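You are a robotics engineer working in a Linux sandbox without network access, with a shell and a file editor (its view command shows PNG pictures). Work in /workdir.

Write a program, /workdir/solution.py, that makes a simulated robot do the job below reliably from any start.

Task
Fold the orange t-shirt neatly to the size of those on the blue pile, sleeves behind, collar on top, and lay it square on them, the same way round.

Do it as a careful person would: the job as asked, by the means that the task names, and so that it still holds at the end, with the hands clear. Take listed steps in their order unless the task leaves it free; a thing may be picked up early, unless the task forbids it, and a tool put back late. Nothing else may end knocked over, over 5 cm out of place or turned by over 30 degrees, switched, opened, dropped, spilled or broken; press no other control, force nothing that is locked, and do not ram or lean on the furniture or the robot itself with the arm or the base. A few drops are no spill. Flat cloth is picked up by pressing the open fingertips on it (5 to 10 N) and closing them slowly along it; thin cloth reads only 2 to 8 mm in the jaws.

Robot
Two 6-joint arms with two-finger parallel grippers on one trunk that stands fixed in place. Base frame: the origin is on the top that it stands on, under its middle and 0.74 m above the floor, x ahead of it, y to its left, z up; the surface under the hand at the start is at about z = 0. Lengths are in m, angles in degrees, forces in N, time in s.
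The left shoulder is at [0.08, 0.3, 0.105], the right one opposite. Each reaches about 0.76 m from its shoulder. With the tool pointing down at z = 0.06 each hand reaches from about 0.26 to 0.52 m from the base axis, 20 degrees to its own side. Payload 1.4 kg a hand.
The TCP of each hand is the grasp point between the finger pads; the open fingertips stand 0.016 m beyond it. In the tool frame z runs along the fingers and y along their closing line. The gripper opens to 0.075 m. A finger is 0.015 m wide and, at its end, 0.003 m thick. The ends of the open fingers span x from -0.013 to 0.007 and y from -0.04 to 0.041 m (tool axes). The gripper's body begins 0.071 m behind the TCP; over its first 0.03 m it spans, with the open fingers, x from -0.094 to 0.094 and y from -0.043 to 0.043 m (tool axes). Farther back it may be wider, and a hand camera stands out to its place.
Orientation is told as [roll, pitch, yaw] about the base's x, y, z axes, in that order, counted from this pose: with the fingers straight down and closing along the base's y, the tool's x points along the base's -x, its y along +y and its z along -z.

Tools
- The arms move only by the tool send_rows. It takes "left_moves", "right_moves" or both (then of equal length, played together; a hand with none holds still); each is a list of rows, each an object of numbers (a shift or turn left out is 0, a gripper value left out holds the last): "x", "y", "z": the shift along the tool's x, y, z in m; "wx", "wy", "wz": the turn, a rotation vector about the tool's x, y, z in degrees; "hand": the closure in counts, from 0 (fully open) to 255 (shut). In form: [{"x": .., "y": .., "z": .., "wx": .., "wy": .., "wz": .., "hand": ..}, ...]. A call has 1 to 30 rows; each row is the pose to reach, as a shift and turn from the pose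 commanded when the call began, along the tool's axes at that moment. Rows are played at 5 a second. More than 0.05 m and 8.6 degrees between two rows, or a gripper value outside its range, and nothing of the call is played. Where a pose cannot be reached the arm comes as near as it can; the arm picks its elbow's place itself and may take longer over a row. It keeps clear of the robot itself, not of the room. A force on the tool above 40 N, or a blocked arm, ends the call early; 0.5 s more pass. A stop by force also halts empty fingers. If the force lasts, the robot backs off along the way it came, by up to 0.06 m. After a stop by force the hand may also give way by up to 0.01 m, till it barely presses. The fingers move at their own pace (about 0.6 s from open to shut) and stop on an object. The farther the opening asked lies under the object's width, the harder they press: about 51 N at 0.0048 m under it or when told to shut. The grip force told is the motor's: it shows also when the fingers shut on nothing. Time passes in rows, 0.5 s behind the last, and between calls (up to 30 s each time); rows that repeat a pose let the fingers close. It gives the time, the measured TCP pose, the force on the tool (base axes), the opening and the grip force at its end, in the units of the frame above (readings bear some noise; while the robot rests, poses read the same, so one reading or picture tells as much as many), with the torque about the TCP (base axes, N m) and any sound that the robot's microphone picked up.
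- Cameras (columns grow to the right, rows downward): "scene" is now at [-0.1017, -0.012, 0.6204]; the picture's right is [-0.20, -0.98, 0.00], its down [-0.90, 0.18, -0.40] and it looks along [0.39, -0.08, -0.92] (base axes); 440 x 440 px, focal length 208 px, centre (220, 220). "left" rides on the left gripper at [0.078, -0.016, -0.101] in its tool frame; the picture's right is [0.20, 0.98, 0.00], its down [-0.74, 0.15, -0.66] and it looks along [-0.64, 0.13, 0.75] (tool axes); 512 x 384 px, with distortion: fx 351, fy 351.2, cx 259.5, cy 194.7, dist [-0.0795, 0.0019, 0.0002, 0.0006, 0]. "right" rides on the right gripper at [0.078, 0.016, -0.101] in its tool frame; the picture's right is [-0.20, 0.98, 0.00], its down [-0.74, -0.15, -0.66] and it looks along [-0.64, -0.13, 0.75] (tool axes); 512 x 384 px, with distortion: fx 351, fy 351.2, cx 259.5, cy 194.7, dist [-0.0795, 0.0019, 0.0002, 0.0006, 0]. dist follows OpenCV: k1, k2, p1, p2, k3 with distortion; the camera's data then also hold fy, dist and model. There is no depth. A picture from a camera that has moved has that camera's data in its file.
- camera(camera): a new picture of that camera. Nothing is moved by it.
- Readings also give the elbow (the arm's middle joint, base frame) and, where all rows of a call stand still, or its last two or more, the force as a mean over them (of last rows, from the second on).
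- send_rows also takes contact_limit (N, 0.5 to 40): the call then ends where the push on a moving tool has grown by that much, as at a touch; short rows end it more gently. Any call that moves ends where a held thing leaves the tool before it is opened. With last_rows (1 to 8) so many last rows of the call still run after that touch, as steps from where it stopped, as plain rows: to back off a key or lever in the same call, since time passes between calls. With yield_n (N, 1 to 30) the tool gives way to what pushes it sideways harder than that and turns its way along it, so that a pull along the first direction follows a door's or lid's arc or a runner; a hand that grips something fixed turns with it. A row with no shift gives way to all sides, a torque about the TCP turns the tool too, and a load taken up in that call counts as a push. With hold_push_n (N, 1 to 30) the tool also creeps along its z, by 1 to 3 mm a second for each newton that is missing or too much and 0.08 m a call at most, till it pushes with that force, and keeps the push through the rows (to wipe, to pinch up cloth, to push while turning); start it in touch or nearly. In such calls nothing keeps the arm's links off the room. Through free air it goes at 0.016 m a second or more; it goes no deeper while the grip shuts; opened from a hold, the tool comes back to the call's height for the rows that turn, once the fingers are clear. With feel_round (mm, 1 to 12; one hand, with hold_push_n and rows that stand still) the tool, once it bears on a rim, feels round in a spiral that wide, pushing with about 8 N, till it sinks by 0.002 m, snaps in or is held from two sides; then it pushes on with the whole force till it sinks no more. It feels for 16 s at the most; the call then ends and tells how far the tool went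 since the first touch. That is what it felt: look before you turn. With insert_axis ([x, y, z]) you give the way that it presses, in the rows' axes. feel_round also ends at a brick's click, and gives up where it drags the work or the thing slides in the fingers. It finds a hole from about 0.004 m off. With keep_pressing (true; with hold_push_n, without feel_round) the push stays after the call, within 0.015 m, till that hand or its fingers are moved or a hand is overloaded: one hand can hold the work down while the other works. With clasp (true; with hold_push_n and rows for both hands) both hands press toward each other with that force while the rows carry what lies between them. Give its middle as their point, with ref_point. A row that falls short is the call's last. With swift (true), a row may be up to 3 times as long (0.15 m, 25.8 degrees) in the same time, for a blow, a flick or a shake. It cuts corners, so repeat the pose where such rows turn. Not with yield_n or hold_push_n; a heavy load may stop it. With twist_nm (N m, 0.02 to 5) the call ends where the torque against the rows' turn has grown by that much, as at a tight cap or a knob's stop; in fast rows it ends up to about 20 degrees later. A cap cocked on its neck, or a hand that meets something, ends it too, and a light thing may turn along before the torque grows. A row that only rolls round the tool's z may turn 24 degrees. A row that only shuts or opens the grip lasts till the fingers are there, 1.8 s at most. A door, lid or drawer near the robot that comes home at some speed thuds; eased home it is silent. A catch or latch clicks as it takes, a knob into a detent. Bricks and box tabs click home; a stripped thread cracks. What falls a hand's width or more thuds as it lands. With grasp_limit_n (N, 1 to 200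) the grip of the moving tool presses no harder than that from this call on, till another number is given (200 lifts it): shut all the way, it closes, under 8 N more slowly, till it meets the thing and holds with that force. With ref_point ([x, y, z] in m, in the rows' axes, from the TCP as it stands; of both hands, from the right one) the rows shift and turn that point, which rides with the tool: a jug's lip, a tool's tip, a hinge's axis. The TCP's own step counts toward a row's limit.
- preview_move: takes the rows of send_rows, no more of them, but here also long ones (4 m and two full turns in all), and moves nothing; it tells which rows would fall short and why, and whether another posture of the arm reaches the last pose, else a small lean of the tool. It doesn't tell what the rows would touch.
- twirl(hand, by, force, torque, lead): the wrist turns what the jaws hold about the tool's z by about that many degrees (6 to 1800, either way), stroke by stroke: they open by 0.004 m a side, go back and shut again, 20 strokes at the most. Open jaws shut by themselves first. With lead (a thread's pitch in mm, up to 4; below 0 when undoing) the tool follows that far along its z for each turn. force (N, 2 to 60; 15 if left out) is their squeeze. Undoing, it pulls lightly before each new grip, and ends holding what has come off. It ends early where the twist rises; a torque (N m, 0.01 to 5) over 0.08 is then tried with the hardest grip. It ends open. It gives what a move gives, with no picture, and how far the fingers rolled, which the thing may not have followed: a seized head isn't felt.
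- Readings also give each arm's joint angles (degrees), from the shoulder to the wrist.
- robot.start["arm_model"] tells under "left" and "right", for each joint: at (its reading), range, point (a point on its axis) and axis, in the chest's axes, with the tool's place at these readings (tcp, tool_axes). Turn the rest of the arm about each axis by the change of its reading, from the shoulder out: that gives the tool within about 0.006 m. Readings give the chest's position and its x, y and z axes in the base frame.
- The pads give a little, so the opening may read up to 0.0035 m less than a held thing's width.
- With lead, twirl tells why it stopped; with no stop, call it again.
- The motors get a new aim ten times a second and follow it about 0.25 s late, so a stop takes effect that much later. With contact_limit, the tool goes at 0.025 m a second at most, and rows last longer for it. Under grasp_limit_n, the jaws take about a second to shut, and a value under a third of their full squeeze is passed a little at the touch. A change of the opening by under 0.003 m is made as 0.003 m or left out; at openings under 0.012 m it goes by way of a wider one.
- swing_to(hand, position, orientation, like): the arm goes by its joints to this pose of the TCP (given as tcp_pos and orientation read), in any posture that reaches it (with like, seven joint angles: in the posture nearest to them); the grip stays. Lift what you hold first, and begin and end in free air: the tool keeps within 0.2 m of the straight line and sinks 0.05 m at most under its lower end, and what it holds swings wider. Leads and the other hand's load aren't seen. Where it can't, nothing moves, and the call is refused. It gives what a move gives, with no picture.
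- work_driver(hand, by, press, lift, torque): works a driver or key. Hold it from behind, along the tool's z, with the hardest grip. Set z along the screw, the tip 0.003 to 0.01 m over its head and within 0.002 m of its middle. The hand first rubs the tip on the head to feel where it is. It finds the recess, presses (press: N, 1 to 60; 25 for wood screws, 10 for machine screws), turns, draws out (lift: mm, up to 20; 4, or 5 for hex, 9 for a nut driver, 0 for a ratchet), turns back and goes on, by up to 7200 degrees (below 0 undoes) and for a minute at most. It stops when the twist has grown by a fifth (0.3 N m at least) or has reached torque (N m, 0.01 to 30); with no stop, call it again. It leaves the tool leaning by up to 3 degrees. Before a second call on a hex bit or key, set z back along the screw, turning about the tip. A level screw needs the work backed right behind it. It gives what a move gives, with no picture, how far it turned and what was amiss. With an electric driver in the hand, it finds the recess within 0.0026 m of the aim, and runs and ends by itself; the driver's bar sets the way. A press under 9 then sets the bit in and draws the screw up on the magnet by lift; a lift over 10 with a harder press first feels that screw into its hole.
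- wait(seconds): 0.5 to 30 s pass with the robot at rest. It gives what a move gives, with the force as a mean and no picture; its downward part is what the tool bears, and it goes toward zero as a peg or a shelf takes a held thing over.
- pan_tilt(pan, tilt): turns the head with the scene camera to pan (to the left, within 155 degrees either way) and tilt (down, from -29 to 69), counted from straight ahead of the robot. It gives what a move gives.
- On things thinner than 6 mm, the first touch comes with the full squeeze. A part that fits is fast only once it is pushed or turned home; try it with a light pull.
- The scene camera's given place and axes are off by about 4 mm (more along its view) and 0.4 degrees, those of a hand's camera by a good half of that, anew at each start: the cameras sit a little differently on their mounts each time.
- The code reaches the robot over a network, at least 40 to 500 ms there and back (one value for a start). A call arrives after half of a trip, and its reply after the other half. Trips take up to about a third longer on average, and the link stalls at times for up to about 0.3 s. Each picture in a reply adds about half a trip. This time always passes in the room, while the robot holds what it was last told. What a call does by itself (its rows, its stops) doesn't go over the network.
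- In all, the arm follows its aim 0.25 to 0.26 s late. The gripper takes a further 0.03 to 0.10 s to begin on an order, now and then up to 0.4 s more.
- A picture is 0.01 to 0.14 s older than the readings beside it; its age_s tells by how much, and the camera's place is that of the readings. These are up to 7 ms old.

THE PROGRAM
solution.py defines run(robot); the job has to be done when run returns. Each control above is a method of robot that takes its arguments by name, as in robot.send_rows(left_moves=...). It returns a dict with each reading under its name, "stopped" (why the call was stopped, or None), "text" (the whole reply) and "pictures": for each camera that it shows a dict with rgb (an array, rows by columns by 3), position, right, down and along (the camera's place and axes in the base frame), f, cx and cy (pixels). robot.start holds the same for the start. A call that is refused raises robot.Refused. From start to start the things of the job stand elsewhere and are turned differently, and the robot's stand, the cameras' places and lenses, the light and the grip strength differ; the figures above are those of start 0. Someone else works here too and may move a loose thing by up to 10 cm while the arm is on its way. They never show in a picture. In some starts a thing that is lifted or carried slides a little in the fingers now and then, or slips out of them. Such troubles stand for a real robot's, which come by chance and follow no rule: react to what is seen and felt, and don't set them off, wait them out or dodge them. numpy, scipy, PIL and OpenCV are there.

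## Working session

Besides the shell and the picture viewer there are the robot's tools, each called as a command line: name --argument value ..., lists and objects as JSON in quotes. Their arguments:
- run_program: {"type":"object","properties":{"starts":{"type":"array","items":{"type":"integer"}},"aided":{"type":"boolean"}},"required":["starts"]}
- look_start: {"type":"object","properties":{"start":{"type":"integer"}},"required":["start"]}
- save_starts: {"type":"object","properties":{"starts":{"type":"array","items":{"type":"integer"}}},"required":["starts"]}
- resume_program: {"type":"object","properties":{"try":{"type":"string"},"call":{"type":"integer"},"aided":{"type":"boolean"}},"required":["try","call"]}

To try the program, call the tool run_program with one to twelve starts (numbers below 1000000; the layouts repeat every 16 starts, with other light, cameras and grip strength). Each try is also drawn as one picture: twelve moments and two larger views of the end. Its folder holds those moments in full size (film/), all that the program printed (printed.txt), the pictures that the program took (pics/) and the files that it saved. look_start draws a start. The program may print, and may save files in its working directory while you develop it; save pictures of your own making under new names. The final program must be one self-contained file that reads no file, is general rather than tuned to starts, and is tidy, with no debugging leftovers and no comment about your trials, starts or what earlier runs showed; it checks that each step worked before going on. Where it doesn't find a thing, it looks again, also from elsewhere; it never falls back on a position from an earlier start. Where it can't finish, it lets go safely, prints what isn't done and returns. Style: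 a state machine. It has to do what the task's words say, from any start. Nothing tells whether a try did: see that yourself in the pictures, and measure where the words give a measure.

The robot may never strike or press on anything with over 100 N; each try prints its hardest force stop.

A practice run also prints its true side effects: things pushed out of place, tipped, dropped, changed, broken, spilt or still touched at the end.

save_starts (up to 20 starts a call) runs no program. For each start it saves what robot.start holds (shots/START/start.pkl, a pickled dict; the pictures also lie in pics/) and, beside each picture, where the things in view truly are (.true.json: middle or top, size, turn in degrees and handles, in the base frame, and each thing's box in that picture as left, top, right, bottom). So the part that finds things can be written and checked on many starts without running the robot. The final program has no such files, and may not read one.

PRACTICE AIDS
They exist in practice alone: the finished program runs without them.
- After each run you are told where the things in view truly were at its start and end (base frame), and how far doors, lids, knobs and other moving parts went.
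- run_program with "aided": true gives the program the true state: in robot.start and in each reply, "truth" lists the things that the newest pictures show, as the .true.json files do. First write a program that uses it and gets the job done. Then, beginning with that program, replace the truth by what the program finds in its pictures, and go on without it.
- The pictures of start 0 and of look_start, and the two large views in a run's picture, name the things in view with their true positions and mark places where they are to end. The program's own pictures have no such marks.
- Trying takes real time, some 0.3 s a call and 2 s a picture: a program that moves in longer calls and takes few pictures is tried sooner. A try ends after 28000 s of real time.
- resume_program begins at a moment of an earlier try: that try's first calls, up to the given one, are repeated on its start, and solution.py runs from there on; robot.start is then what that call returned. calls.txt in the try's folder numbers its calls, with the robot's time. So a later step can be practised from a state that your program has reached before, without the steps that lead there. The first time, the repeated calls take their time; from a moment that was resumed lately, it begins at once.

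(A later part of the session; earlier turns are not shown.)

```bash
cd /workdir; cat src/d_moves.py
```

```text
# ---------------------------------------------------------------- handling cloth

PRESS_Z = -0.004                            # aimed at this far under the top, the fingertips press with 5 to 10 N
PRESS_LAG = (0.003, 0.022)                  # and stay above their aim by this much, and this share of their reach
HEAP_TOP = 0.025
ALL_LAYERS = 0.0033                         # the jaws read at least this on the whole packet
ROLL_LIMIT = np.radians(105)
HANG_CLEAR, SWING_OUT = 0.055, 0.02         # hanging cloth clears the table by this; it is swung out beyond its place
CROSS_TRAVEL = 0.34                         # from the shoulders' foremost point to their last; it sets the packet's length
# The way still to go, the height, and the share of the roll that the wrists have made.
CROSS_ARC = ((CROSS_TRAVEL, 0.13, 0), (0.21, 0.175, 0), (0.105, 0.15, 0.2), (0.03, 0.08, 1), (0, 0.032, 1))
CROSS_TAUT = 0.003                          # each hand keeps this far outward, so that the neck doesn't sag
CROSS_ROLL = np.radians(75)                 # rolled inward, the fingers let the collar turn over with the rest


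def azimuth(side, xy):
    return heading(np.asarray(xy)[..., :2] - ARM_BASE[side])


def wrist_pose(side, tip, pitch, roll=0.0):
    return tip, wrist_frame(side, tip, np.array([pitch, 0.0, roll]))


PARKED = {side: wrist_pose(side, np.array([0.4, 0.31 * SIGN[side], 0.34]), np.radians(-22)) for side in SIDES}


def park(hands, sides=SIDES):
    """Takes the hands up and out of the scene camera's way."""
    sides = [side for side in sides if side in hands.adrift or np.linalg.norm(hands.tip(side) - PARKED[side][0]) > 0.002]
    up = {side: [(at(hands.tip(side)[:2], max(hands.tip(side)[2], 0.15)), None, FULL_OPENING)] for side in sides}
    away = {side: up[side] + [(*PARKED[side], None)] for side in sides}
    with contextlib.suppress(Stopped):
        if not hands.adrift & set(sides) and sides and hands.can_follow(away):
            hands.follow(away, step=0.12, swift=True)
        elif sides and hands.can_follow(up):
            hands.follow(up)
    for side in sorted(sides, key=lambda side: -SIGN[side] * hands.tip(side)[1]):
        if side in hands.adrift or np.linalg.norm(hands.measured(side)[0] - PARKED[side][0]) > 0.025:
            hands.swing(side, *PARKED[side])


class Grip:
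    """A pinch at a spot. At a border one finger stays on the spot and the other sweeps in from outside."""

    def __init__(self, spot, inward, opening=0.048, slack=90, border=True, floor=0.0, thick=False, flips=(-90, 90)):
        self.spot, self.inward, self.opening, self.slack, self.border = spot, unit(inward), opening, slack, border
        self.frame, self.floor, self.thick, self.flips = None, floor, thick, flips

    def tip(self, frame, opening, z):
        closing = frame[..., 1]
        return at(self.spot, self.floor + z) - closing * (closing[..., :2] @ self.inward)[..., None] * self.border * opening / 2

    def pose(self, opening, z):
        return self.tip(self.frame, opening, z), self.frame, opening

    def make_room(self, table):
        """Moves inward where the outer finger would stand off the table or at the pile; on the pile, well inside its top."""
        pile = table.pile
        if self.floor >= table.pile_top:
            self.opening, self.border, within = 0.04, False, np.array([pile.length, pile.width]) / 2 - [0.055, 0.045]
            self.spot = pile.point(*np.clip(pile.own(self.spot), -within, within))
        outer = self.spot - self.opening * self.inward
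        crowded = min(0.026 - pile.distance(outer), 0.015)
        self.spot = self.spot + self.inward * self.border * np.clip(max(0.012 - table.inside(outer), crowded), 0, 0.04)

    def choices(self, table, side, goal, turn):
        """The frames that can make it, with their costs; later the hand is to come to each goal, turned by its turn."""
        twist, flip, tilt = (np.radians(values.ravel()) for values in np.meshgrid(
            np.linspace(-self.slack, self.slack, 2 * int(np.ceil(self.slack / 15)) + 1), self.flips, np.arange(-50, 51, 5)))
        lean = turned(-at(left_of(self.inward), 0), np.radians(9 if self.thick else 4) * self.border)
        frames = lean @ tool_frame(heading(self.inward) + twist + flip, tilt)
        tips = self.tip(frames, self.opening, 0.0)
        usable = table.usable(side, tips, frames) & table.usable(side, tips + [0, 0, 0.04], frames)
        fingers = balls_on_hand(tips, frames, np.array([[0, sign * (self.opening / 2 + out), -up] for sign in (-1, 1)
                                                        for out, up in ((0, 0), (0.01, table.pile_top))]))
        usable &= (table.pile.distance(fingers[..., :2]).min(-1) > 0.014) | (self.floor >= table.pile_top)
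        usable &= table.inside(fingers[:, ::2, :2]).min(-1) > 0.003
        roll = solve_arm(side, tips, frames)[0][:, 5]
        later_rolls = roll[:, None] - turn + azimuth(side, goal) - azimuth(side, self.spot)
        excess = np.maximum(0, np.abs(later_rolls).max(-1) - ROLL_LIMIT)
        costs = 2 * tilt ** 2 + 0.3 * np.abs(tilt) + 0.6 * np.abs(twist) + 0.02 * roll ** 4 + 0.4 * excess + 0.5 * excess ** 2
        costs += 50 * np.maximum(0, 0.035 - room_to_body(side, arm_balls(side, tips, frames)))
        best = [k for k in costs.argsort() if usable[k]][:120]
        if not best:
            raise Trouble(f"the {side} hand cannot pinch at {self.spot.round(3)}")
        return frames[best], costs[best]


def choose_frames(hands, grips, goals, turns=(0.0, 0.0)):
    """Gives each grip the frame that suits it, the two arms clear of each other; returns the cost of them."""
    turns = dict(zip(SIDES, np.broadcast_to(turns, 2)))
    for grip in grips.values():
        grip.make_room(hands.table)
    options = {side: grips[side].choices(hands.table, side, goals[side], turns[side]) if side in grips
               else (hands.aim[side][1][None], np.zeros(1)) for side in SIDES}
    balls = {side: arm_balls(side, grips[side].tip(frames, 0, 0.01) if side in grips
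                             else hands.tip(side)[None], frames) for side, (frames, _) in options.items()}
    room = room_between(balls["left"][:, None], balls["right"])
    costs = options["left"][1][:, None] + options["right"][1] + 60 * np.maximum(0, 0.03 - room)
    best = np.unravel_index(costs.argmin(), costs.shape)
    if room[best] < 2 * ARM_ROOM:
        raise Trouble("the hands would be in each other's way")
    for side, k in zip(SIDES, best):
        if side in grips:
            grips[side].frame = options[side][0][k]
    return costs[best]


def pinch(hands, grips, patch, levels=(CLOTH_TOP,)):
    """Each hand looks at its spot, presses its open fingertips on it and closes them; an empty one tries again."""
    approach = {side: [grip.pose(grip.opening, z) for z in (0.12, 0.07)] for side, grip in grips.items()}
    if not hands.can_follow(approach):
        park(hands)
    hands.follow(approach, step=0.12, swift=True)
    waiting = dict(grips)
    for attempt in range(3):
        hands.follow({side: [grip.pose(grip.opening, 0.032)] for side, grip in waiting.items()})
        if attempt > 0:
            shift_grips(hands, waiting, [grip.spot + 0.009 * grip.inward * (grip.border and not grip.thick) for grip in waiting.values()])
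        elif patch is not None:
            shift_grips(hands, grips, [sighted(hands, side, grip.spot, patch, grip.floor + np.array(levels)) for side, grip in grips.items()])
        press = touch(hands, waiting, PRESS_Z - 0.002 * attempt)
        for side, grip in waiting.items():
            wanted = np.polyval(PRESS_LAG[::-1], np.linalg.norm(grip.spot - ARM_BASE[side])) * (1 + 0.2 * attempt)
            press[side] -= np.clip(wanted + hands.lag(side)[2], -0.012, 0.008 if patch is not None else 0.0)
        steps = int(max(grip.opening for grip in waiting.values()) / 0.0095) + 1
        hands.follow({side: [grip.pose(opening, press[side]) for opening in np.linspace(grip.opening, 0, steps + 1)[1:]]
                      + [grip.pose(0, z) for z in (press[side] + 0.0015, press[side] + 0.003, max(press[side], 0) + 0.006, 0.022)]
                      for side, grip in waiting.items()})
        hands.robot.note("held", {s: hands.width(s) for s in waiting})  # DBG
        waiting = {side: grip for side, grip in grips.items()
                   if not hands.holds(side) or grip.thick and attempt < 2 and hands.width(side) < ALL_LAYERS}
        if not waiting:
            return
    raise Trouble("the fingers keep closing on nothing")


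def shift_grips(hands, grips, spots):
    """Moves the grips to these spots, or as far toward them as the arms have room for."""
    planned = np.array([grip.spot for grip in grips.values()])
    for share in (1, 0.6, 0.3, 0):
        for grip, spot in zip(grips.values(), planned + share * (spots - planned)):
            grip.spot = spot
        if hands.can_follow({side: [grip.pose(grip.opening, 0.015), grip.pose(grip.opening, 2 * PRESS_Z), grip.pose(0, 2 * PRESS_Z)]
                             for side, grip in grips.items()}):
            if share < 1: hands.robot.note("SHIFT SHARE", share)  # DBG
            return


def touch(hands, grips, depth):
    """Sets the open fingertips down, less deep where that was too hard; returns the height aimed at for each hand."""
    try:
        hands.follow({side: [grip.pose(grip.opening, z) for z in (0.03, 0.015, 0.005, depth, depth)] for side, grip in grips.items()})
    except Stopped:
        depth += 0.006
        hands.follow({side: [grip.pose(grip.opening, z) for z in (0.03, 0.02, 0.012, 0.006, depth, depth)] for side, grip in grips.items()})
    hands.robot.note("touch", {s: (hands.lag(s).round(4).tolist(), hands.reading[s + "_ft_force"][2]) for s in grips})  # DBG
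    return dict.fromkeys(grips, depth)


def sighted(hands, side, spot, patch, levels):
    """Where this hand has to be sent to come to the spot, as its own camera sees it."""
    picture = hands.picture(side)
    hidden = finger_pixels(picture, *hands.measured(side), hands.width(side))
    shift, fit = seen_shift(picture, hidden, patch, levels, spot)
    hands.robot.note("shift", side, shift, "fit %.2f" % fit, "lag", hands.lag(side).round(4), "tilt %.0f" % np.degrees(np.arccos(-hands.aim[side][1][2, 2])))  # DBG
    if fit < 0.3:
        raise Trouble("the shirt is no longer where it was seen")
    return spot + shift + 0.5 * hands.lag(side)[:2]


def let_go(hands, sides, gap=0.028):
    paths = {}
    for side in sides:
        tip, fingers = hands.tip(side), hands.aim[side][1][:, 2]
        paths[side] = [(tip - back * fingers + [0, 0, up], None, opening) for back, up, opening in (
            (0, 0.002, gap), (0.008, 0.003, gap), (0.03, 0.005, gap), (0.04, 0.035, 0.06))]
    hands.follow(paths)


def fold_over(hands, inward, reach):
    """Carries each pinched edge in an arc over a line that lies reach inward of it."""
    paths = {}
    for side, radius in reach.items():
        spot, frame, radius = hands.tip(side)[:2], hands.aim[side][1], radius - 0.004
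        lean = np.radians(30) if radius < 0.08 else 0.0
        paths[side] = [(at(spot + radius * (1 - np.cos(angle)) * inward, 0.012 + 0.8 * radius * np.sin(angle)),
                        turned(at(left_of(inward), 0), lean * angle / np.pi) @ frame, None)
                       for angle in np.radians(np.arange(30, 181, 30))]
    hands.follow({side: paths.get(side, [(hands.tip(side), None, None)] * 6) for side in SIDES}, step=0.03)


def trial_paths(goals, frames, way):
    """The last of the shoulders' way in the cross fold, for the empty hands."""
    return {side: [(at(goal - back * way, z), frames[side], 0.02) for back, z in ((0.05, 0.13), (0.025, 0.085), (0, 0.04))]
            for side, goal in zip(SIDES, goals)}


def sight_goals(hands, paths, patch):
    """The empty hands try the places that they are to come to later; returns the corrected places."""
    hands.follow({side: path + path[-1:] for side, path in paths.items()}, step=0.12, swift=True)
    seen = np.array([sighted(hands, side, hands.tip(side)[:2], patch, [CLOTH_TOP]) for side in SIDES])
    hands.follow({side: [(hands.tip(side) + [0, 0, 0.045], None, None)] for side in SIDES}, step=0.12, swift=True)
    return seen


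def cross_paths(grips, ends, rolls, frames):
    """The shoulders' way in the cross fold: up and forward, which draws the strip along, then back over it."""
    paths = {}
    for side, (first, goal), (_, other_goal), roll in zip(SIDES, ends, ends[::-1], rolls):
        taut = CROSS_TAUT * unit(goal - other_goal)
        paths[side] = [(at(grips[side].spot, 0.05), None, None)] + [
            (at(goal + taut + back / CROSS_TRAVEL * (first - goal), z),
             frames[side] if frames and share == 1 else grips[side].frame @ turned(UPRIGHT, -share * roll), None)
            for back, z, share in CROSS_ARC]
    return paths


def brushing(grip, end, turn, level):
    """The way of open fingers that go along at one height, turning evenly, and then rise."""
    return [(at(grip.spot + share * (end - grip.spot), level + up), turned(UPRIGHT, share * turn) @ grip.frame, None)
            for share, up in [(0, 0.003)] + [(share, 0) for share in np.linspace(0, 1, 7)] + [(1, 0), (1, 0.02), (1, 0.05)]]


def stroke(hands, side, grip, end, turn, above):
    """Feels for the cloth's top with the open fingers and goes along that far above it; below 0 they press on it."""
    hands.follow({side: [grip.pose(grip.opening, z) for z in (0.12, 0.05)]}, step=0.12, swift=True)
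    hands.follow({side: [grip.pose(grip.opening, z) for z in (0.03, 0.015, 0.002, 0.002)]})
    hands.robot.note("stroke lag", hands.lag(side).round(4))  # DBG
    hands.follow({side: brushing(grip, end, turn, hands.measured(side)[0][2] + above)}, step=0.03)


class Held:
    """Cloth in the hands. A station gives their middle, its height, the slant of their line from y, and the pitch."""

    def __init__(self, hands, sides):
        self.hands, self.sides = hands, sides
        tips = np.array([hands.tip(side)[:2] for side in sides])
        self.middle, self.span = tips.mean(0), np.linalg.norm(tips[0] - tips[-1])
        self.slant = heading(-left_of(tips[0] - tips[-1])) if len(sides) == 2 else 0.0
        self.rolls = {side: wrist_angles(side, *hands.aim[side])[2] - azimuth(side, hands.tip(side)) + self.slant
                      for side in sides}

    def paths(self, stations):
        paths = {side: [] for side in self.sides}
        for middle, z, slant, pitch in stations:
            for side in self.sides:
                tip = at(middle + SIGN[side] * self.span / 2 * left_of(direction(slant)), z)
                roll = np.clip(self.rolls[side] + azimuth(side, tip) - slant, -ROLL_LIMIT, ROLL_LIMIT)
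                paths[side].append((*wrist_pose(side, tip, np.radians(pitch), roll), None))
        return paths

    def go(self, stations, step=0.045, swift=False):
        self.hands.follow(self.paths(stations), step, swift)

    def whole(self):
        return all(self.hands.holds(side) for side in self.sides)

    def measured_span(self):
        return np.linalg.norm(self.hands.measured("left")[0] - self.hands.measured("right")[0])

    def pull_taut(self, station, step):
        """Widens the span till the arms lag behind it."""
        while len(self.sides) == 2 and self.whole() and self.span < 0.55:
            self.hands.robot.note("span %.3f lag %.4f" % (self.span, self.span - self.measured_span()))  # DBG
            if self.span - self.measured_span() > 0.011:
                self.span = self.measured_span() + 0.001
                return
            self.span += step
            self.go([station])

    def hang(self, lay, depth, step):
        """Lifts the cloth free of the table and pulls it taut."""
        middle = np.array([0.4, np.clip(lay.middle[1], -0.08, 0.08)])
        station = (middle, depth + HANG_CLEAR, 0.5 * lay.slant, -25)
        self.go([(self.middle, 0.12, self.slant, -80),
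                 ((self.middle + middle) / 2, 0.75 * depth, (self.slant + station[2]) / 2, -45), station], 0.07, swift=True)
        self.pull_taut(station, step)

    def lay_down(self, lay, depth):
        """Shakes the cloth out, swings its lower end outward and draws it flat toward the robot."""
        top, start = depth + HANG_CLEAR, max(depth - 0.145, 0.2)
        for short in (0, 0.02, 0.04, 0.07, 0.1):
            far = depth + SWING_OUT - short
            strokes = [(start, top - drop, -25) for drop in (0, 0.09, 0, 0.09, 0, 0, 0)]
            strokes += [(out, top, -25) for out in np.linspace(start, far, 4)[1:]]
            strokes += [(min(z + 0.003, far - 0.75 * (top - z)), z, np.interp(z, (0.08, top), (-80, -25)))
                        for z in np.linspace(top, 0.09, round(top / 0.06))[1:]]
            strokes += [(0.055, 0.055, -83), (0.027, 0.03, -87), (0.01, 0.017, -91), (0.0, 0.006, -95)]
            try:
                rows = self.hands.plan(self.paths([(lay.middle + out * direction(lay.slant), z, lay.slant, pitch)
                                                   for out, z, pitch in strokes]), 0.1, swift=True)
            except Trouble as trouble:
                self.hands.robot.note("lay shortened", short, trouble)  # DBG
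                self.span -= short / 4
                continue
            self.hands.robot.note("lay", lay.middle.round(3), np.degrees(lay.slant).round(), "depth %.3f" % depth, len(strokes), len(rows[self.sides[0]]))  # DBG
            return self.hands.play(rows, swift=True)
        raise Trouble("the cloth cannot be laid where there is room for it")
```

```bash
cd /workdir; cat src/e_plan.py; cat dev/tl.sh; dev/tl.sh 108 | head -150
```

```text
# ---------------------------------------------------------------- where to take the shirt and where to lay it

BARRED = 20.0
SHOULDER_HOLD, HEM_HOLD, SLEEVE_HOLD = np.array([[0.12, 0.06], [0.14, 0.405], [0.223, 0.112]])
HANDLES = np.array([SHOULDER_HOLD, SHOULDER_HOLD * [-1, 1], HEM_HOLD * [-1, 1], HEM_HOLD, SLEEVE_HOLD, SLEEVE_HOLD * [-1, 1]])
SHOULDERS, HEMS, SLEEVES = (0, 1), (2, 3), (4, 5)
TOP_HOLDS, HEM_HOLDS, SIDE_HOLDS = [(0, 1), (1, 0), (4, 5), (5, 4)], [(2, 3), (3, 2)], [(0, 3), (3, 0), (1, 2), (2, 1)]
HOLDS = TOP_HOLDS + HEM_HOLDS + SIDE_HOLDS                              # the left hand's handle, then the right one's
FOLD_HOLD = np.array([[0.089, 0.05], HEM_HOLD])                         # the shoulder on the first fold's line, and the hem
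SLEEVE_END, HEM_CORNER = np.array([0.245, 0.113]), np.array([0.16, 0.413])
FOLD_EDGE = np.array([0.086, 0.093])                                    # where that fold then lies at shoulder and hem
STRIP_WIDTH = 0.168
STRIP_BITE = np.array([0.045, 0.021])                                   # from the strip's end and side to a shoulder's grip
SHOULDER_SIGNS = (-1, 1), (1, -1)                                       # the strip's sides that the two hands may take
POST_MARGIN = 0.155                                                     # between the head's post and those grips
ADVANCES = np.arange(-0.02, 0.26, 0.03)                                 # how far the shoulders may be drawn forward
SHIRT_SPOTS = np.vstack([SHIRT_RIM[::4], SHIRT_MIDDLE + 0.55 * (SHIRT_RIM[::8] - SHIRT_MIDDLE)])
ROBOT_FEET = [Oblong((0.06, y), (0, 1), 0.21, 0.1) for y in (0.3, -0.3)] + [Oblong((0.01, 0), (0, 1), 0.1, 0.1)]


class Lay:
    """Where the hands end when they lay cloth down; it then lies beyond them, toward slant. May hold arrays."""

    def __init__(self, middle, slant):
        self.middle, self.slant = middle, slant

    def __getitem__(self, index):
        return Lay(self.middle[index], self.slant[index])

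    def place(self, spots):
        """From (to the left along the hands' line, out from it) to the table."""
        out = direction(self.slant)[..., None, :]
        return self.middle[..., None, :] + spots[:, :1] * left_of(out) + spots[:, 1:] * out

    def ends(self, span):
        return dict(zip(SIDES, self.place(np.array([[span / 2, 0], [-span / 2, 0]]))))

    def way(self, hold, uv):
        """Where a direction on the shirt will point when it is laid down from this hold."""
        return unit(np.subtract(*self.place(as_held(hold, np.array([uv, [0, 0]]))[0])))


def as_held(hold, uv):
    """Points of the shirt in a lay's terms when it is held at these two points; and whether it then lies face up."""
    middle, line = hold.mean(0), unit(hold[0] - hold[1])
    sense = np.sign(left_of(line) @ (SHIRT_MIDDLE - middle))
    return (uv - middle) @ np.c_[line, sense * left_of(line)], sense > 0


def hanging_depth(hold):
    return as_held(hold, SHIRT_OUTLINE)[0][:, 1].max()


def loose_depth(span):
    """How far down cloth may hang that is held at two unknown points this far apart."""
    return np.clip(0.59 - 0.55 * span, 0.32, 0.43)


def shoulders_of(strip, signs):
    return np.array([strip.point(strip.length / 2 - STRIP_BITE[0], sign * (strip.width / 2 - STRIP_BITE[1])) for sign in signs])


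def shoulder_grips(strip, signs):
    return {side: Grip(spot, -direction(heading(strip.axis) + sign * np.radians(18)), opening=0.042, slack=18)
            for side, sign, spot in zip(SIDES, signs, shoulders_of(strip, signs))}


class Planner:
    """Knows what each place on the table costs, and the cheapest way from any hold on the shirt to its first fold."""

    def __init__(self, hands):
        table = hands.table
        self.hands, self.table, self.pile = hands, table, table.pile
        self.inside = table.inside(MAP_XY)
        self.clear = np.minimum.reduce([thing.distance(MAP_XY) for thing in ROBOT_FEET + [table.pile]])
        self.reach, self.pinching, self.landing = {}, {}, {}
        for side in SIDES:
            self.reach[side], some_way = self._reach(side)
            awkward = BARRED * (self.clear < 0.03) + 10 * np.maximum(0, 0.06 - self.clear) + 40 * np.maximum(0, 0.1 - MAP_XY[..., 0])
            awkward += 25 * np.maximum(0, 0.25 - np.linalg.norm(MAP_XY - ARM_BASE[other(side)], axis=-1))
            self.pinching[side] = self.reach[side] + awkward + BARRED * (self.inside < 0) + 20 * np.maximum(0, 0.04 - self.inside)
            self.landing[side] = some_way + awkward + 40 * np.maximum(0, 0.02 - self.inside)
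        self.lying = 25 * np.clip(1 - self.clear / 0.025, 0, 1) + 4 * np.clip(-self.inside / 0.05 + 0.2, 0, 3)
        x, y, slant = np.meshgrid(np.arange(0.12, 0.42, 0.015), np.arange(-0.3, 0.31, 0.015),
                                  np.radians(np.arange(-70, 71, 7)))
        self.lays = Lay(np.c_[x.ravel(), y.ravel()], slant.ravel())
        self.collar_hand = "left" if table.pile.centre[1] > 0 else "right"
        self.first_side = SIGN[self.collar_hand]
        self.fold_hold = self.by_hand(FOLD_HOLD * [self.first_side, 1])
        self.fold_lay, self.usual_lay = self._fold_lay(), self.loose_lay(0.34)[0]
        self.to_go, self.best_lay = self._routes()

    def by_hand(self, shoulder_and_hem):
        """The two in the order left hand, right hand."""
        return shoulder_and_hem[::self.first_side]

    def _reach(self, side):
        """Costs by how far the tool has to lean to get down at each place: turned any way, and turned as suits it best."""
        stride = 10
        angles = np.radians(np.stack(np.meshgrid((0, -90, 90), np.arange(-130, -39, 9), (-25, 0, 25),
                                                 indexing="ij"), -1)[..., [1, 2, 0]].reshape(3, -1, 3))
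        spots = at(MAP_XY[stride // 2::stride, stride // 2::stride], 0.0)
        near = np.linalg.norm(spots[..., :2] - ARM_BASE[side], axis=-1) < 0.7
        tips, angles = np.broadcast_arrays(spots[near][:, None, None], angles)
        frames = wrist_frame(side, tips, angles)
        lean = np.where(self.table.usable(side, tips, frames), np.arccos(-frames[..., 2, 2].clip(-1, 1)), 9).min(-1)
        costs = np.full((2, *near.shape), BARRED)
        costs[:, near] = np.minimum(BARRED, [0.8 * (lean[:, 0] ** 2 + lean[:, 1:].min(-1) ** 2), 1.6 * lean.min(-1) ** 2])
        costs += 10 * np.maximum(0, np.linalg.norm(spots[..., :2] - ARM_BASE[side], axis=-1) - 0.5)
        return [cv2.resize(layer, MAP_SHAPE[::-1]) for layer in costs]

    def pair_cost(self, left, right):
        slant = heading(-left_of(left - right))
        return (sample(self.pinching["left"], left) + sample(self.pinching["right"], right)
                + 0.2 * slant ** 2 + BARRED * (np.abs(slant) > np.radians(100)))

    def lay_costs(self, span, depth, spots):
        """For each lay: the hands' reach at both ends of their way, and the room that the cloth finds."""
        costs = sample(self.lying, self.lays.place(spots)).mean(-1) + 0.15 * self.lays.slant ** 2
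        for side, sign in SIGN.items():
            end, top = np.moveaxis(self.lays.place(np.array([[sign * span / 2, 0], [sign * span / 2, depth + SWING_OUT]])), 1, 0)
            stretch = np.hypot(np.linalg.norm(top - ARM_BASE[side], axis=-1) - SHOULDER[0], depth + HANG_CLEAR - SHOULDER[1])
            costs += 0.7 * sample(self.landing[side], end) + 30 * np.maximum(0, stretch - 0.715)
            costs += 60 * np.maximum(0, sign * top[:, 1] + 0.07 - self.table.room[side])
            costs += 30 * np.maximum(0, 0.27 - np.linalg.norm(top - ARM_BASE[side], axis=-1))
        return costs

    def _hold_costs(self, hold):
        spots = as_held(hold, SHIRT_SPOTS)[0]
        spots[:, 1] = np.abs(spots[:, 1])
        return self.lay_costs(np.linalg.norm(hold[0] - hold[1]), hanging_depth(hold), spots)

    def _placed(self, hold, uv):
        return np.moveaxis(self.lays.place(as_held(hold, uv)[0]), 1, 0)

    def loose_lay(self, span):
        """The lay for cloth of unknown shape, with its far corners on the table and in reach, and the span for it."""
        options = []
        for used in np.linspace(span, min(span, 0.34), 5):
            spots = np.array([[along * min(used, 0.55 - 0.7 * out), out] for along in np.linspace(-0.54, 0.54, 7) for out in (0, 0.1, 0.2, 0.3)])
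            far = self.lays.place(spots[3::4])
            costs = np.minimum(*(sample(self.reach[side], far) for side in SIDES)).clip(0, 2).mean(-1)
            costs += self.lay_costs(used, loose_depth(span), spots) + 12 * (span - used)
            costs += 0.7 * np.minimum(3, self.pair_cost(*np.moveaxis(self.lays.place(np.array([[used / 2, 0], [-used / 2, 0]])), 1, 0)))
            options.append((costs.min(), self.lays[costs.argmin()], used))
        return min(options, key=lambda option: option[0])[1:]

    def _fold_lay(self):
        """The first fold's lay leaves the other side in reach, and the shoulders in reach of both hands."""
        hold, second = self.fold_hold, np.array([SLEEVE_END, HEM_CORNER]) * [-self.first_side, 1]
        costs = self._hold_costs(hold)
        for side, spot in zip(SIDES, self._placed(hold, self.by_hand(second))):
            costs += 1.5 * sample(self.reach[side], spot) + 60 * np.maximum(0, 0.025 - sample(self.inside, spot))
        rim = self._placed(hold, SHIRT_OUTLINE[SHIRT_OUTLINE[:, 0] * self.first_side < 0.14])
        costs += 70 * np.maximum(0, 0.045 - self.pile.distance(rim).min(0))
        middle, neck = self._placed(hold, np.array([[0, SHIRT_LENGTH / 2], [0, 0]]))
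        strips = Oblong(middle, neck - middle, SHIRT_LENGTH, STRIP_WIDTH + 0.008)
        costs += 40 * np.maximum(0, POST_MARGIN - np.linalg.norm(shoulders_of(strips, (1, -1)) - HEAD_POST[0, :2], axis=-1).min(0))
        costs += np.min([self.crossing_costs(shoulders_of(strips, signs), strips.axis) for signs in SHOULDER_SIGNS], (0, 1))
        return self.lays[min(costs.argsort()[:600:3], key=lambda k: costs[k] + np.mean([
            self._crowding(strips.moved(middle[k] + shift, strips.axis[k])) for shift in (0.015 * strips.axis[k], [-0.015, 0])]))]

    def _crowding(self, strip):
        """The cost of the two hands' frames at the strip's shoulders."""
        signs = min(SHOULDER_SIGNS, key=lambda signs: self.pair_cost(*shoulders_of(strip, signs)))
        try:
            goals = dict(zip(SIDES, shoulders_of(strip, signs) - 0.15 * strip.axis))
            return choose_frames(self.hands, shoulder_grips(strip, signs), goals, -CROSS_ROLL * np.array(signs))
        except Trouble:
            return 6.0

    def crossing_costs(self, shoulders, axis):
        """For each advance: the cost of the cross fold with the left and the right hand at these shoulders."""
        costs = []
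        for advance in ADVANCES:
            goals = shoulders + (advance - CROSS_TRAVEL) * axis
            corners = np.concatenate([goals - 0.04 * axis, goals + 0.18 * axis])
            costs.append(self.pair_cost(*shoulders) + 2 * advance
                         + sum(sample(self.landing[side], goal) + 25 * np.maximum(0, 0.19 - np.linalg.norm(goal - ARM_BASE[side], axis=-1))
                               for side, goal in zip(SIDES, goals))
                         + 40 * np.maximum(0, 0.06 - self.pile.distance(corners).min(0))
                         + 40 * np.maximum(0, 0.05 - np.minimum(sample(self.clear, corners), sample(self.inside, corners)).min(0)))
        return np.array(costs)

    def _routes(self):
        """For each hold: the cost of getting from it to the first fold, and the lay that leads there."""
        own, onward, folding = [], [], []
        for hold in HOLDS:
            points = HANDLES[list(hold)]
            own.append(1 + self._hold_costs(points))
            handles = self._placed(points, HANDLES)
            onward.append([self.pair_cost(handles[left], handles[right]) + BARRED * (hold in TOP_HOLDS and (left, right) not in HEM_HOLDS)
                           for left, right in HOLDS])
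            ready = as_held(points, points)[1] and hold not in TOP_HOLDS and (self.first_side < 0) not in hold
            folding.append(2 * self.pair_cost(*self._placed(points, self.fold_hold)) + (0 if ready else np.inf))
        to_go = np.full(len(HOLDS), np.inf)
        for _ in range(4):
            totals = np.array(own) + np.minimum(folding, (np.array(onward) + to_go[:, None]).min(1))
            to_go = totals.min(1)
        return dict(zip(HOLDS, to_go)), {hold: self.lays[k] for hold, k in zip(HOLDS, totals.argmin(1))}


def choose_crossing(hands, planner, strip):
    """The best cross fold that the arms can do: grips, each hand's foremost and last point, its roll, its last frame."""
    options = [(cost + 1.5 * (1 - share), signs, advance, share) for signs in SHOULDER_SIGNS for share in (1, 0.5, 0)
               for cost, advance in zip(planner.crossing_costs(shoulders_of(strip, signs), strip.axis), ADVANCES)]
    for _, signs, advance, share in sorted(options, key=lambda option: option[0])[:18]:
        grips, rolls = shoulder_grips(strip, signs), -share * CROSS_ROLL * np.array(signs)
        ends = shoulders_of(strip, signs)[:, None] + np.outer([advance, advance - CROSS_TRAVEL], strip.axis)
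        try:
            choose_frames(hands, grips, dict(zip(SIDES, ends[:, 1])), rolls)
            paths = cross_paths(grips, ends, rolls, None)
            rows = hands.plan({side: [grips[side].pose(0, z) for z in (0.12, 0.01)] + paths[side] for side in SIDES})
        except Trouble:
            hands.robot.note("no way %.1f %.2f" % (_, advance), share, sys.exception())  # DBG
            continue
        frames = {side: rows[side][-1][1] for side in SIDES}
        if hands.can_follow(trial_paths(ends[:, 1], frames, -strip.axis)):
            hands.robot.note("crossing cost %.1f advance %.2f room %.3f" % (_, advance, room_between(*(arm_balls(s, *g.pose(0, 0.01)[:2]) for s, g in grips.items()))), signs, "tilts", [int(np.degrees(np.arccos(-f[2, 2]))) for f in [g.frame for g in grips.values()] + list(frames.values())], "rolls", [int(np.degrees(nearest_turn(heading(frames[s][:, 1]) - heading(grips[s].frame[:, 1]), 0))) for s in SIDES], "q6", [int(np.degrees(solve_arm(s, *r[k][:2])[0][5])) for k in (-len(rows["left"]) // 2 - 2, -1) for s, r in rows.items()])  # DBG
            return grips, ends, rolls, frames
    raise Trouble("the hands cannot fold the strip where it lies")
#!/bin/bash
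# tl.sh RUN [starts]: timelines
r=$1; shift; for d in runs/${r}_start*; do s=${d##*start}; if [ $# -gt 0 ] && [[ ! " $* " =~ " $s " ]]; then continue; fi
echo "== $s (L$((s%16))): $(ls $d/t*.jpg | sed 's/.*\/t[0-9]*_//; s/.jpg//; s/turn//; s/spre_/s/' | tr '\n' ' ')"
grep "FOLD1\|STRIP\|PACKET\|COLLAR\|SEEN\|TROUBLE\|EXC\|SHIFT SH" $d/log.txt | cut -c1-150 | sed 's/^/   /'; done
== 224 (L0): s0.28D 32_0.76U 54_0.96U 32_0.76U 23_0.84U 12_0.98U fold_1.01U second_0.77 12_0.77D 10_0.65U 23_0.55D 23_0.70U 12_0.73U 12_0.60U s0.63U s0.57D 03_0.80U 12_0.76D fold_0.88U second_0.49 s0.49D 12_0.81U 12_0.61U 03_0.72U 12_0.73D 03_0.57U s0.55D s0.49D 10_0.79U 
   #115 t200 FOLD1 fit 0.77 edge [0.108 0.061] sleeve -0.222 0.093 hem -0.148 0.419
   #281 t470 FOLD1 fit 0.49 edge [0.165 0.158] sleeve -0.104 0.154 hem -0.026 0.432
== 225 (L1): s0.30D s0.62D 23_0.75D 21_1.38D 30_1.22D fold_0.97U second_0.84 strip crossed packet packet packet 
   #100 t187 FOLD1 fit 0.84 edge [0.088 0.101] sleeve -0.236 0.129 hem -0.159 0.432
   #110 t203 STRIP [0.294 0.199] -120.0 0.424 x 0.172 fill 0.99 over 0.010
   #126 t230 PACKET 0.226 x 0.181 fill 0.98 over 0.011 print True miss 0.487 off [-0.205  0.253] turn -112
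   #126 t230 COLLAR 0.018
   #131 t246 PACKET 0.224 x 0.181 fill 0.98 over 0.008 print True miss 0.291 off [-0.208  0.221] turn -29
   #131 t246 COLLAR 0.013
   #139 t267 SEEN [-0.003  0.004] -1
   #142 t272 PACKET 0.236 x 0.176 fill 0.98 over 0.007 print True miss 0.018 off [0.001 0.01 ] turn 1
   #142 t272 COLLAR 0.003
== 228 (L4): s0.32D s0.46D s0.71U s0.56D 12_0.74U fold_0.85U second_0.71 12_0.71D fold_0.81U second_0.60 s0.60D 54_0.71U s0.51U fold_1.24U second_0.88 strip crossed packet packet packet 
   #88 t189 FOLD1 fit 0.71 edge [0.063 0.074] sleeve -0.231 0.138 hem -0.156 0.416
   #120 t245 FOLD1 fit 0.60 edge [0.077 0.097] sleeve -0.199 0.169 hem -0.159 0.426
   #178 t355 FOLD1 fit 0.88 edge [0.072 0.079] sleeve -0.240 0.126 hem -0.159 0.422
   #188 t372 STRIP [ 0.291 -0.079] 108.0 0.420 x 0.172 fill 1.00 over 0.011
   #204 t402 PACKET 0.222 x 0.191 fill 0.98 over 0.009 print True miss 0.511 off [-0.034  0.344] turn -70
   #204 t402 COLLAR 0.014
   #209 t422 PACKET 0.222 x 0.187 fill 0.98 over 0.008 print True miss 0.304 off [-0.167  0.264] turn -18
   #209 t422 COLLAR 0.012
   #218 t448 SEEN [0. 0.] -2
   #221 t454 PACKET 0.211 x 0.201 fill 0.98 over 0.011 print True miss 0.013 off [ 0.002 -0.004] turn -1
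   #221 t454 COLLAR 0.007
== 230 (L6): s0.30D s0.42D s0.50D s0.59U 10_0.79D 23_1.17D 30_1.24U fold_1.10U second_0.87 strip crossed packet packet packet 
   #13 t45 TROUBLE a move ended early: stopped in row 21 (right hand): the held thing left the tool; the commanded pose is now the measured one
   #117 t209 FOLD1 fit 0.87 edge [0.08  0.088] sleeve -0.245 0.112 hem -0.161 0.424
   #127 t223 STRIP [0.299 0.123] -111.0 0.418 x 0.178 fill 0.99 over 0.010
   #142 t245 PACKET 0.240 x 0.179 fill 0.99 over 0.009 print True miss 0.477 off [-0.194  0.279] turn -81
   #142 t245 COLLAR 0.008
   #147 t263 PACKET 0.237 x 0.178 fill 0.99 over 0.012 print True miss 0.338 off [-0.181  0.269] turn -27
   #147 t263 COLLAR 0.002
   #155 t283 SEEN [0.002 0.011] -6
   #157 t286 SEEN [0.005 0.007] -5
   #159 t289 SEEN [0.006 0.006] -3
   #163 t295 PACKET 0.233 x 0.199 fill 0.97 over 0.016 print True miss 0.017 off [0.009 0.005] turn -4
   #163 t295 COLLAR 0.001
== 231 (L7): s0.29D 01_0.69D 30_1.00U fold_0.97U second_0.80 strip crossed packet packet packet 
   #76 t141 FOLD1 fit 0.80 edge [0.083 0.097] sleeve -0.247 0.107 hem -0.158 0.421
   #86 t156 STRIP [0.303 0.075] -101.0 0.426 x 0.182 fill 0.99 over 0.012
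   #101 t181 PACKET 0.229 x 0.182 fill 0.99 over 0.008 print True miss 0.557 off [-0.026  0.328] turn -105
   #101 t181 COLLAR 0.009
   #106 t203 PACKET 0.232 x 0.185 fill 0.99 over 0.010 print True miss 0.372 off [-0.09   0.308] turn -26
   #106 t203 COLLAR 0.003
   #114 t221 SEEN [0. 0.] 0
   #117 t226 PACKET 0.229 x 0.201 fill 0.97 over 0.011 print True miss 0.008 off [ 0.003 -0.001] turn 0
   #117 t226 COLLAR 0.005
== 232 (L8): s0.29D s0.36D 45_0.73D 23_0.91D 21_1.26D 30_1.12D fold_0.89U second_0.88 30_0.88D fold_0.95U second_0.78 strip crossed packet packet packet packet s0.35D s0.40D s0.70D 01_0.68D s0.79U 21_0.74D 30_0.89D fold_0.93U second_0.81 strip crossed packet packet packet s0.36U s0.34D 
   #16 t42 TROUBLE a move ended early: stopped in row 7 (right hand): the held thing left the tool; the commanded pose is now the measured one
   #114 t208 FOLD1 fit 0.88 edge [0.088 0.123] sleeve -0.241 0.122 hem -0.161 0.426
   #148 t263 FOLD1 fit 0.78 edge [0.084 0.099] sleeve -0.237 0.123 hem -0.164 0.425
   #158 t280 STRIP [0.337 0.243] -101.0 0.427 x 0.183 fill 0.99 over 0.011
   #173 t303 PACKET 0.223 x 0.192 fill 0.99 over 0.012 print True miss 0.477 off [0.182 0.238] turn -122
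   #173 t303 COLLAR 0.011
   #178 t319 PACKET 0.216 x 0.193 fill 0.98 over 0.007 print True miss 0.389 off [0.165 0.247] turn -61
   #178 t319 COLLAR 0.003
   #183 t340 PACKET 0.217 x 0.190 fill 0.97 over 0.006 print True miss 0.272 off [0.148 0.22 ] turn -24
   #183 t340 COLLAR 0.004
   #192 t362 SEEN [0.007 0.011] 3
   #194 t365 SEEN [0.01  0.002] 0
   #197 t370 PACKET 0.209 x 0.216 fill 0.95 over 0.007 print True miss 0.021 off [0.007 0.005] turn -2
   #197 t370 COLLAR 0.003
   #305 t564 FOLD1 fit 0.81 edge [0.086 0.095] sleeve -0.243 0.108 hem -0.160 0.433
   #315 t582 STRIP [0.347 0.245] -102.0 0.432 x 0.183 fill 0.99 over 0.009
   #334 t614 PACKET 0.221 x 0.191 fill 0.97 over 0.016 print True miss 0.540 off [0.242 0.302] turn -121
   #334 t614 COLLAR 0.002
   #339 t633 PACKET 0.209 x 0.194 fill 0.98 over 0.015 print True miss 0.351 off [0.199 0.229] turn -54
   #339 t633 COLLAR 0.002
   #348 t656 SEEN [0.002 0.001] 0
   #351 t661 PACKET 0.207 x 0.230 fill 0.95 over 0.011 print True miss 0.029 off [-0.004  0.007] turn 1
   #351 t661 COLLAR 0.005
== 234 (L10): s0.29D 01_0.69D s0.61U 45_0.75D 23_0.91D 21_1.39D 30_1.20D fold_0.86U second_0.84 strip crossed packet packet packet 
   #130 t232 FOLD1 fit 0.84 edge [0.083 0.094] sleeve -0.245 0.120 hem -0.160 0.429
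   #140 t246 STRIP [0.273 0.182] -102.0 0.430 x 0.176 fill 0.99 over 0.008
   #160 t280 PACKET 0.216 x 0.193 fill 0.97 over 0.012 print True miss 0.480 off [-0.08   0.266] turn -98
   #160 t280 COLLAR 0.020
   #165 t294 PACKET 0.212 x 0.189 fill 0.98 over 0.014 print True miss 0.336 off [-0.108  0.264] turn -32
   #165 t294 COLLAR 0.012
   #173 t314 SEEN [0.004 0.005] -3
   #176 t319 PACKET 0.219 x 0.202 fill 0.96 over 0.012 print True miss 0.015 off [-0.007  0.006] turn -1
   #176 t319 COLLAR 0.005
== 235 (L11): s0.32D s0.60D 21_0.82U 23_1.09D 12_1.08U fold_1.09U second_0.71 s0.71D 54_0.70U 23_0.92D 12_0.89U fold_1.29U second_0.86 strip crossed packet packet packet s0.33D s0.39D s0.47D s0.60U s0.52D s0.66U 23_0.68D s0.50U s0.61D s0.53D 03_0.81D 12_1.22D fold_0.98U second_0.89 strip crossed packet packet packet 
   #101 t178 FOLD1 fit 0.71 edge [0.079 0.089] sleeve -0.241 0.103 hem -0.161 0.427
   #177 t292 FOLD1 fit 0.86 edge [0.094 0.08 ] sleeve -0.247 0.110 hem -0.158 0.429
   #187 t308 STRIP [ 0.303 -0.067] 118.0 0.427 x 0.173 fill 0.99 over 0.012
   #203 t338 PACKET 0.235 x 0.176 fill 0.98 over 0.010 print True miss 0.367 off [-0.208  0.242] turn 49
   #203 t338 COLLAR 0.006
   #208 t349 PACKET 0.234 x 0.175 fill 0.99 over 0.008 print True miss 0.313 off [-0.257  0.187] turn 29
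   #208 t349 COLLAR 0.007
   #217 t372 SEEN [0.013 0.036] -14
   #219 t376 SEEN [0.025 0.024] -13
   #221 t380 SEEN [0.007 0.024] -13
   #225 t388 PACKET 0.200 x 0.168 fill 0.70 over 0.015 print False miss 0.035 off [ 0.02  -0.024] turn 0
   #225 t388 COLLAR 0.039
   #408 t687 FOLD1 fit 0.89 edge [0.099 0.098] sleeve -0.242 0.114 hem -0.155 0.433
   #421 t708 STRIP [ 0.296 -0.063] 118.0 0.426 x 0.186 fill 0.99 over 0.011
   #437 t735 PACKET 0.237 x 0.185 fill 0.95 over 0.009 print True miss 0.383 off [-0.196  0.271] turn 45
   #437 t735 COLLAR 0.007
   #442 t747 PACKET 0.238 x 0.185 fill 0.97 over 0.010 print True miss 0.326 off [-0.267  0.21 ] turn 31
   #442 t747 COLLAR 0.005
   #451 t767 SEEN [ 0.004 -0.004] -2
   #454 t772 PACKET 0.255 x 0.207 fill 0.91 over 0.013 print True miss 0.053 off [ 0.012 -0.037] turn -3
   #454 t772 COLLAR 0.020
== 236 (L12): s0.30D s0.34D 23_0.80D 12_1.05U fold_1.14U second_0.82 strip strip crossed packet packet packet 
   #84 t154 FOLD1 fit 0.82 edge [0.079 0.082] sleeve -0.243 0.111 hem -0.162 0.421
   #94 t170 STRIP [ 0.282 -0.084] 100.0 0.422 x 0.179 fill 0.99 over 0.010
   #104 t182 TROUBLE a move ended early: stopped in row 2 (left hand): the force on the tool passed its limit at 40 N (the readings are from after the st
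   #110 t189 STRIP [ 0.28 -0.08] 99.0 0.415 x 0.180 fill 0.99 over 0.013
   #126 t216 PACKET 0.231 x 0.182 fill 0.98 over 0.009 print True miss 0.537 off [-0.067  0.353] turn -76
   #126 t216 COLLAR 0.000
   #131 t234 PACKET 0.229 x 0.179 fill 0.99 over 0.009 print True miss 0.294 off [-0.166  0.257] turn -15
   #131 t234 COLLAR 0.006
   #142 t261 SEEN [-0.003  0.001] 1
   #145 t266 PACKET 0.224 x 0.197 fill 0.98 over 0.012 print True miss 0.007 off [-0.004  0.002] turn 0
   #145 t266 COLLAR 0.019
== 237 (L13): s0.31D s0.67D s0.59D s0.49D 23_0.64U 32_0.62D 10_0.73U 23_0.58D s0.62U s0.50U 30_1.32D fold_0.90U second_0.83 strip crossed packet packet packet s0.36U s0.43U s0.56U 03_1.19D 23_1.17D 30_1.01U fold_0.94U second_0.80 strip crossed packet packet packet 
   #87 t183 TROUBLE the cloth cannot be laid where there is room for it
   #179 t360 FOLD1 fit 0.83 edge [0.087 0.096] sleeve -0.243 0.108 hem -0.168 0.438
   #189 t378 STRIP [0.253 0.154] -104.0 0.430 x 0.181 fill 0.99 over 0.010
   #205 t405 PACKET 0.230 x 0.182 fill 0.99 over 0.009 print True miss 0.605 off [0.065 0.365] turn -127
   #205 t405 COLLAR 0.004
   #210 t424 PACKET 0.228 x 0.180 fill 0.98 over 0.006 print True miss 0.501 off [0.067 0.351] turn -60
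   #210 t424 COLLAR 0.001
   #219 t452 SEEN [ 0.016 -0.008] -6
   #221 t455 SEEN [0.019 0.002] -2
   #223 t459 SEEN [0.019 0.002] -2
   #227 t466 PACKET 0.229 x 0.210 fill 0.95 over 0.012 print True miss 0.030 off [ 0.02  -0.002] turn 5
   #227 t466 COLLAR 0.024
   #322 t650 FOLD1 fit 0.80 edge [0.094 0.08 ] sleeve -0.255 0.102 hem -0.163 0.422
   #332 t668 STRIP [0.249 0.154] -104.0 0.430 x 0.178 fill 0.99 over 0.012
   #347 t694 PACKET 0.229 x 0.182 fill 0.99 over 0.007 print True miss 0.599 off [0.071 0.359] turn -124
   #347 t694 COLLAR 0.011
   #352 t713 PACKET 0.229 x 0.181 fill 0.99 over 0.009 print True miss 0.460 off [0.082 0.343] turn -47
   #352 t713 COLLAR 0.002
   #361 t740 SEEN [ 0.01  -0.004] -5
   #363 t744 SEEN [0.014 0.   ] -1
   #365 t747 SEEN [0.015 0.002] -1
   #369 t754 PACKET 0.228 x 0.207 fill 0.96 over 0.012 print True miss 0.028 off [ 0.017 -0.002] turn 6
   #369 t754 COLLAR 0.019
== 238 (L14): s0.29D 32_0.63U 12_1.32U fold_1.19U second_0.75 strip crossed packet packet packet 
   #66 t128 FOLD1 fit 0.75 edge [0.082 0.079] sleeve -0.246 0.099 hem -0.160 0.428
   #76 t144 STRIP [ 0.267 -0.125] 104.0 0.430 x 0.172 fill 0.99 over 0.012
   #91 t169 PACKET 0.233 x 0.169 fill 0.98 over 0.010 print True miss 0.533 off [0.04  0.335] turn -82
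   #91 t169 COLLAR 0.000
   #96 t192 PACKET 0.229 x 0.171 fill 0.99 over 0.009 print True miss 0.287 off [-0.169  0.24 ] turn -18
   #96 t192 COLLAR 0.006
   #104 t211 SEEN [0.002 0.003] -1
   #107 t216 PACKET 0.227 x 0.185 fill 0.98 over 0.009 print True miss 0.010 off [0.002 0.001] turn -4
   #107 t216 COLLAR 0.002
```

```bash
cd /workdir; grep -l "leant" runs/*/log.txt | tr '\n' ' '; echo; grep -h "leant" runs/10*/log.txt | cut -c1-420 | head -20; ls runs/108_start235 | head -80; grep -n "leant" runs/108_start235/*.txt | cut -c1-200
```

```text
runs/015_start11/log.txt runs/108_start235/log.txt 
  188 send_rows t314.5 w1617 L [0.3816, -0.0642, 0.0533] F[1.8, -1.0, -0.3] w0.0201 g0 R [0.2626, -0.1362, 0.0559] F[0.6, 1.7, 2.7] w0.0201 g0 n=9 | the right forearm leant on something, up to 8 N
  422 send_rows t711.8 w3007 L [0.3805, -0.0589, 0.0542] F[-0.5, 0.9, -0.5] w0.0201 g0 R [0.2492, -0.1334, 0.0567] F[1.2, 1.1, 2.2] w0.0201 g0 n=8 | the right forearm leant on something, up to 6 N
  443 send_rows t753.0 w3113 L [0.3701, -0.0217, 0.083] F[3.1, -0.9, 1.5] w0.0552 g0 R [0.2249, -0.072, 0.0842] F[0.5, 2.8, 2.7] w0.0552 g0 n=5 | the right forearm leant on something, up to 5 N
calls.txt
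cam005.pkl
cam025.pkl
cam028.pkl
cam029.pkl
cam039.pkl
cam042.pkl
cam043.pkl
cam055.pkl
cam058.pkl
cam059.pkl
cam070.pkl
cam073.pkl
cam074.pkl
cam083.pkl
cam086.pkl
cam087.pkl
cam101.pkl
cam102.pkl
cam105.pkl
cam106.pkl
cam115.pkl
cam118.pkl
cam119.pkl
cam131.pkl
cam134.pkl
cam135.pkl
cam146.pkl
cam149.pkl
cam150.pkl
cam159.pkl
cam162.pkl
cam163.pkl
cam177.pkl
cam180.pkl
cam181.pkl
cam187.pkl
cam189.pkl
cam190.pkl
cam194.pkl
cam195.pkl
cam202.pkl
cam203.pkl
cam208.pkl
cam211.pkl
cam212.pkl
cam217.pkl
cam219.pkl
cam221.pkl
cam225.pkl
cam226.pkl
cam235.pkl
cam238.pkl
cam239.pkl
cam248.pkl
cam251.pkl
cam252.pkl
cam261.pkl
cam264.pkl
cam265.pkl
cam276.pkl
cam279.pkl
cam280.pkl
cam292.pkl
cam295.pkl
cam296.pkl
cam307.pkl
cam310.pkl
cam311.pkl
cam320.pkl
cam323.pkl
cam324.pkl
cam334.pkl
cam337.pkl
cam338.pkl
cam348.pkl
cam351.pkl
cam352.pkl
cam361.pkl
cam364.pkl
runs/108_start235/log.txt:365:  188 send_rows t314.5 w1617 L [0.3816, -0.0642, 0.0533] F[1.8, -1.0, -0.3] w0.0201 g0 R [0.2626, -0.1362, 0.0559] F[0.6, 1.7, 2.7] w0.0201 g0 n=9 | the right forearm lea
runs/108_start235/log.txt:823:  422 send_rows t711.8 w3007 L [0.3805, -0.0589, 0.0542] F[-0.5, 0.9, -0.5] w0.0201 g0 R [0.2492, -0.1334, 0.0567] F[1.2, 1.1, 2.2] w0.0201 g0 n=8 | the right forearm lea
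runs/108_start235/log.txt:865:  443 send_rows t753.0 w3113 L [0.3701, -0.0217, 0.083] F[3.1, -0.9, 1.5] w0.0552 g0 R [0.2249, -0.072, 0.0842] F[0.5, 2.8, 2.7] w0.0552 g0 n=5 | the right forearm leant 
```

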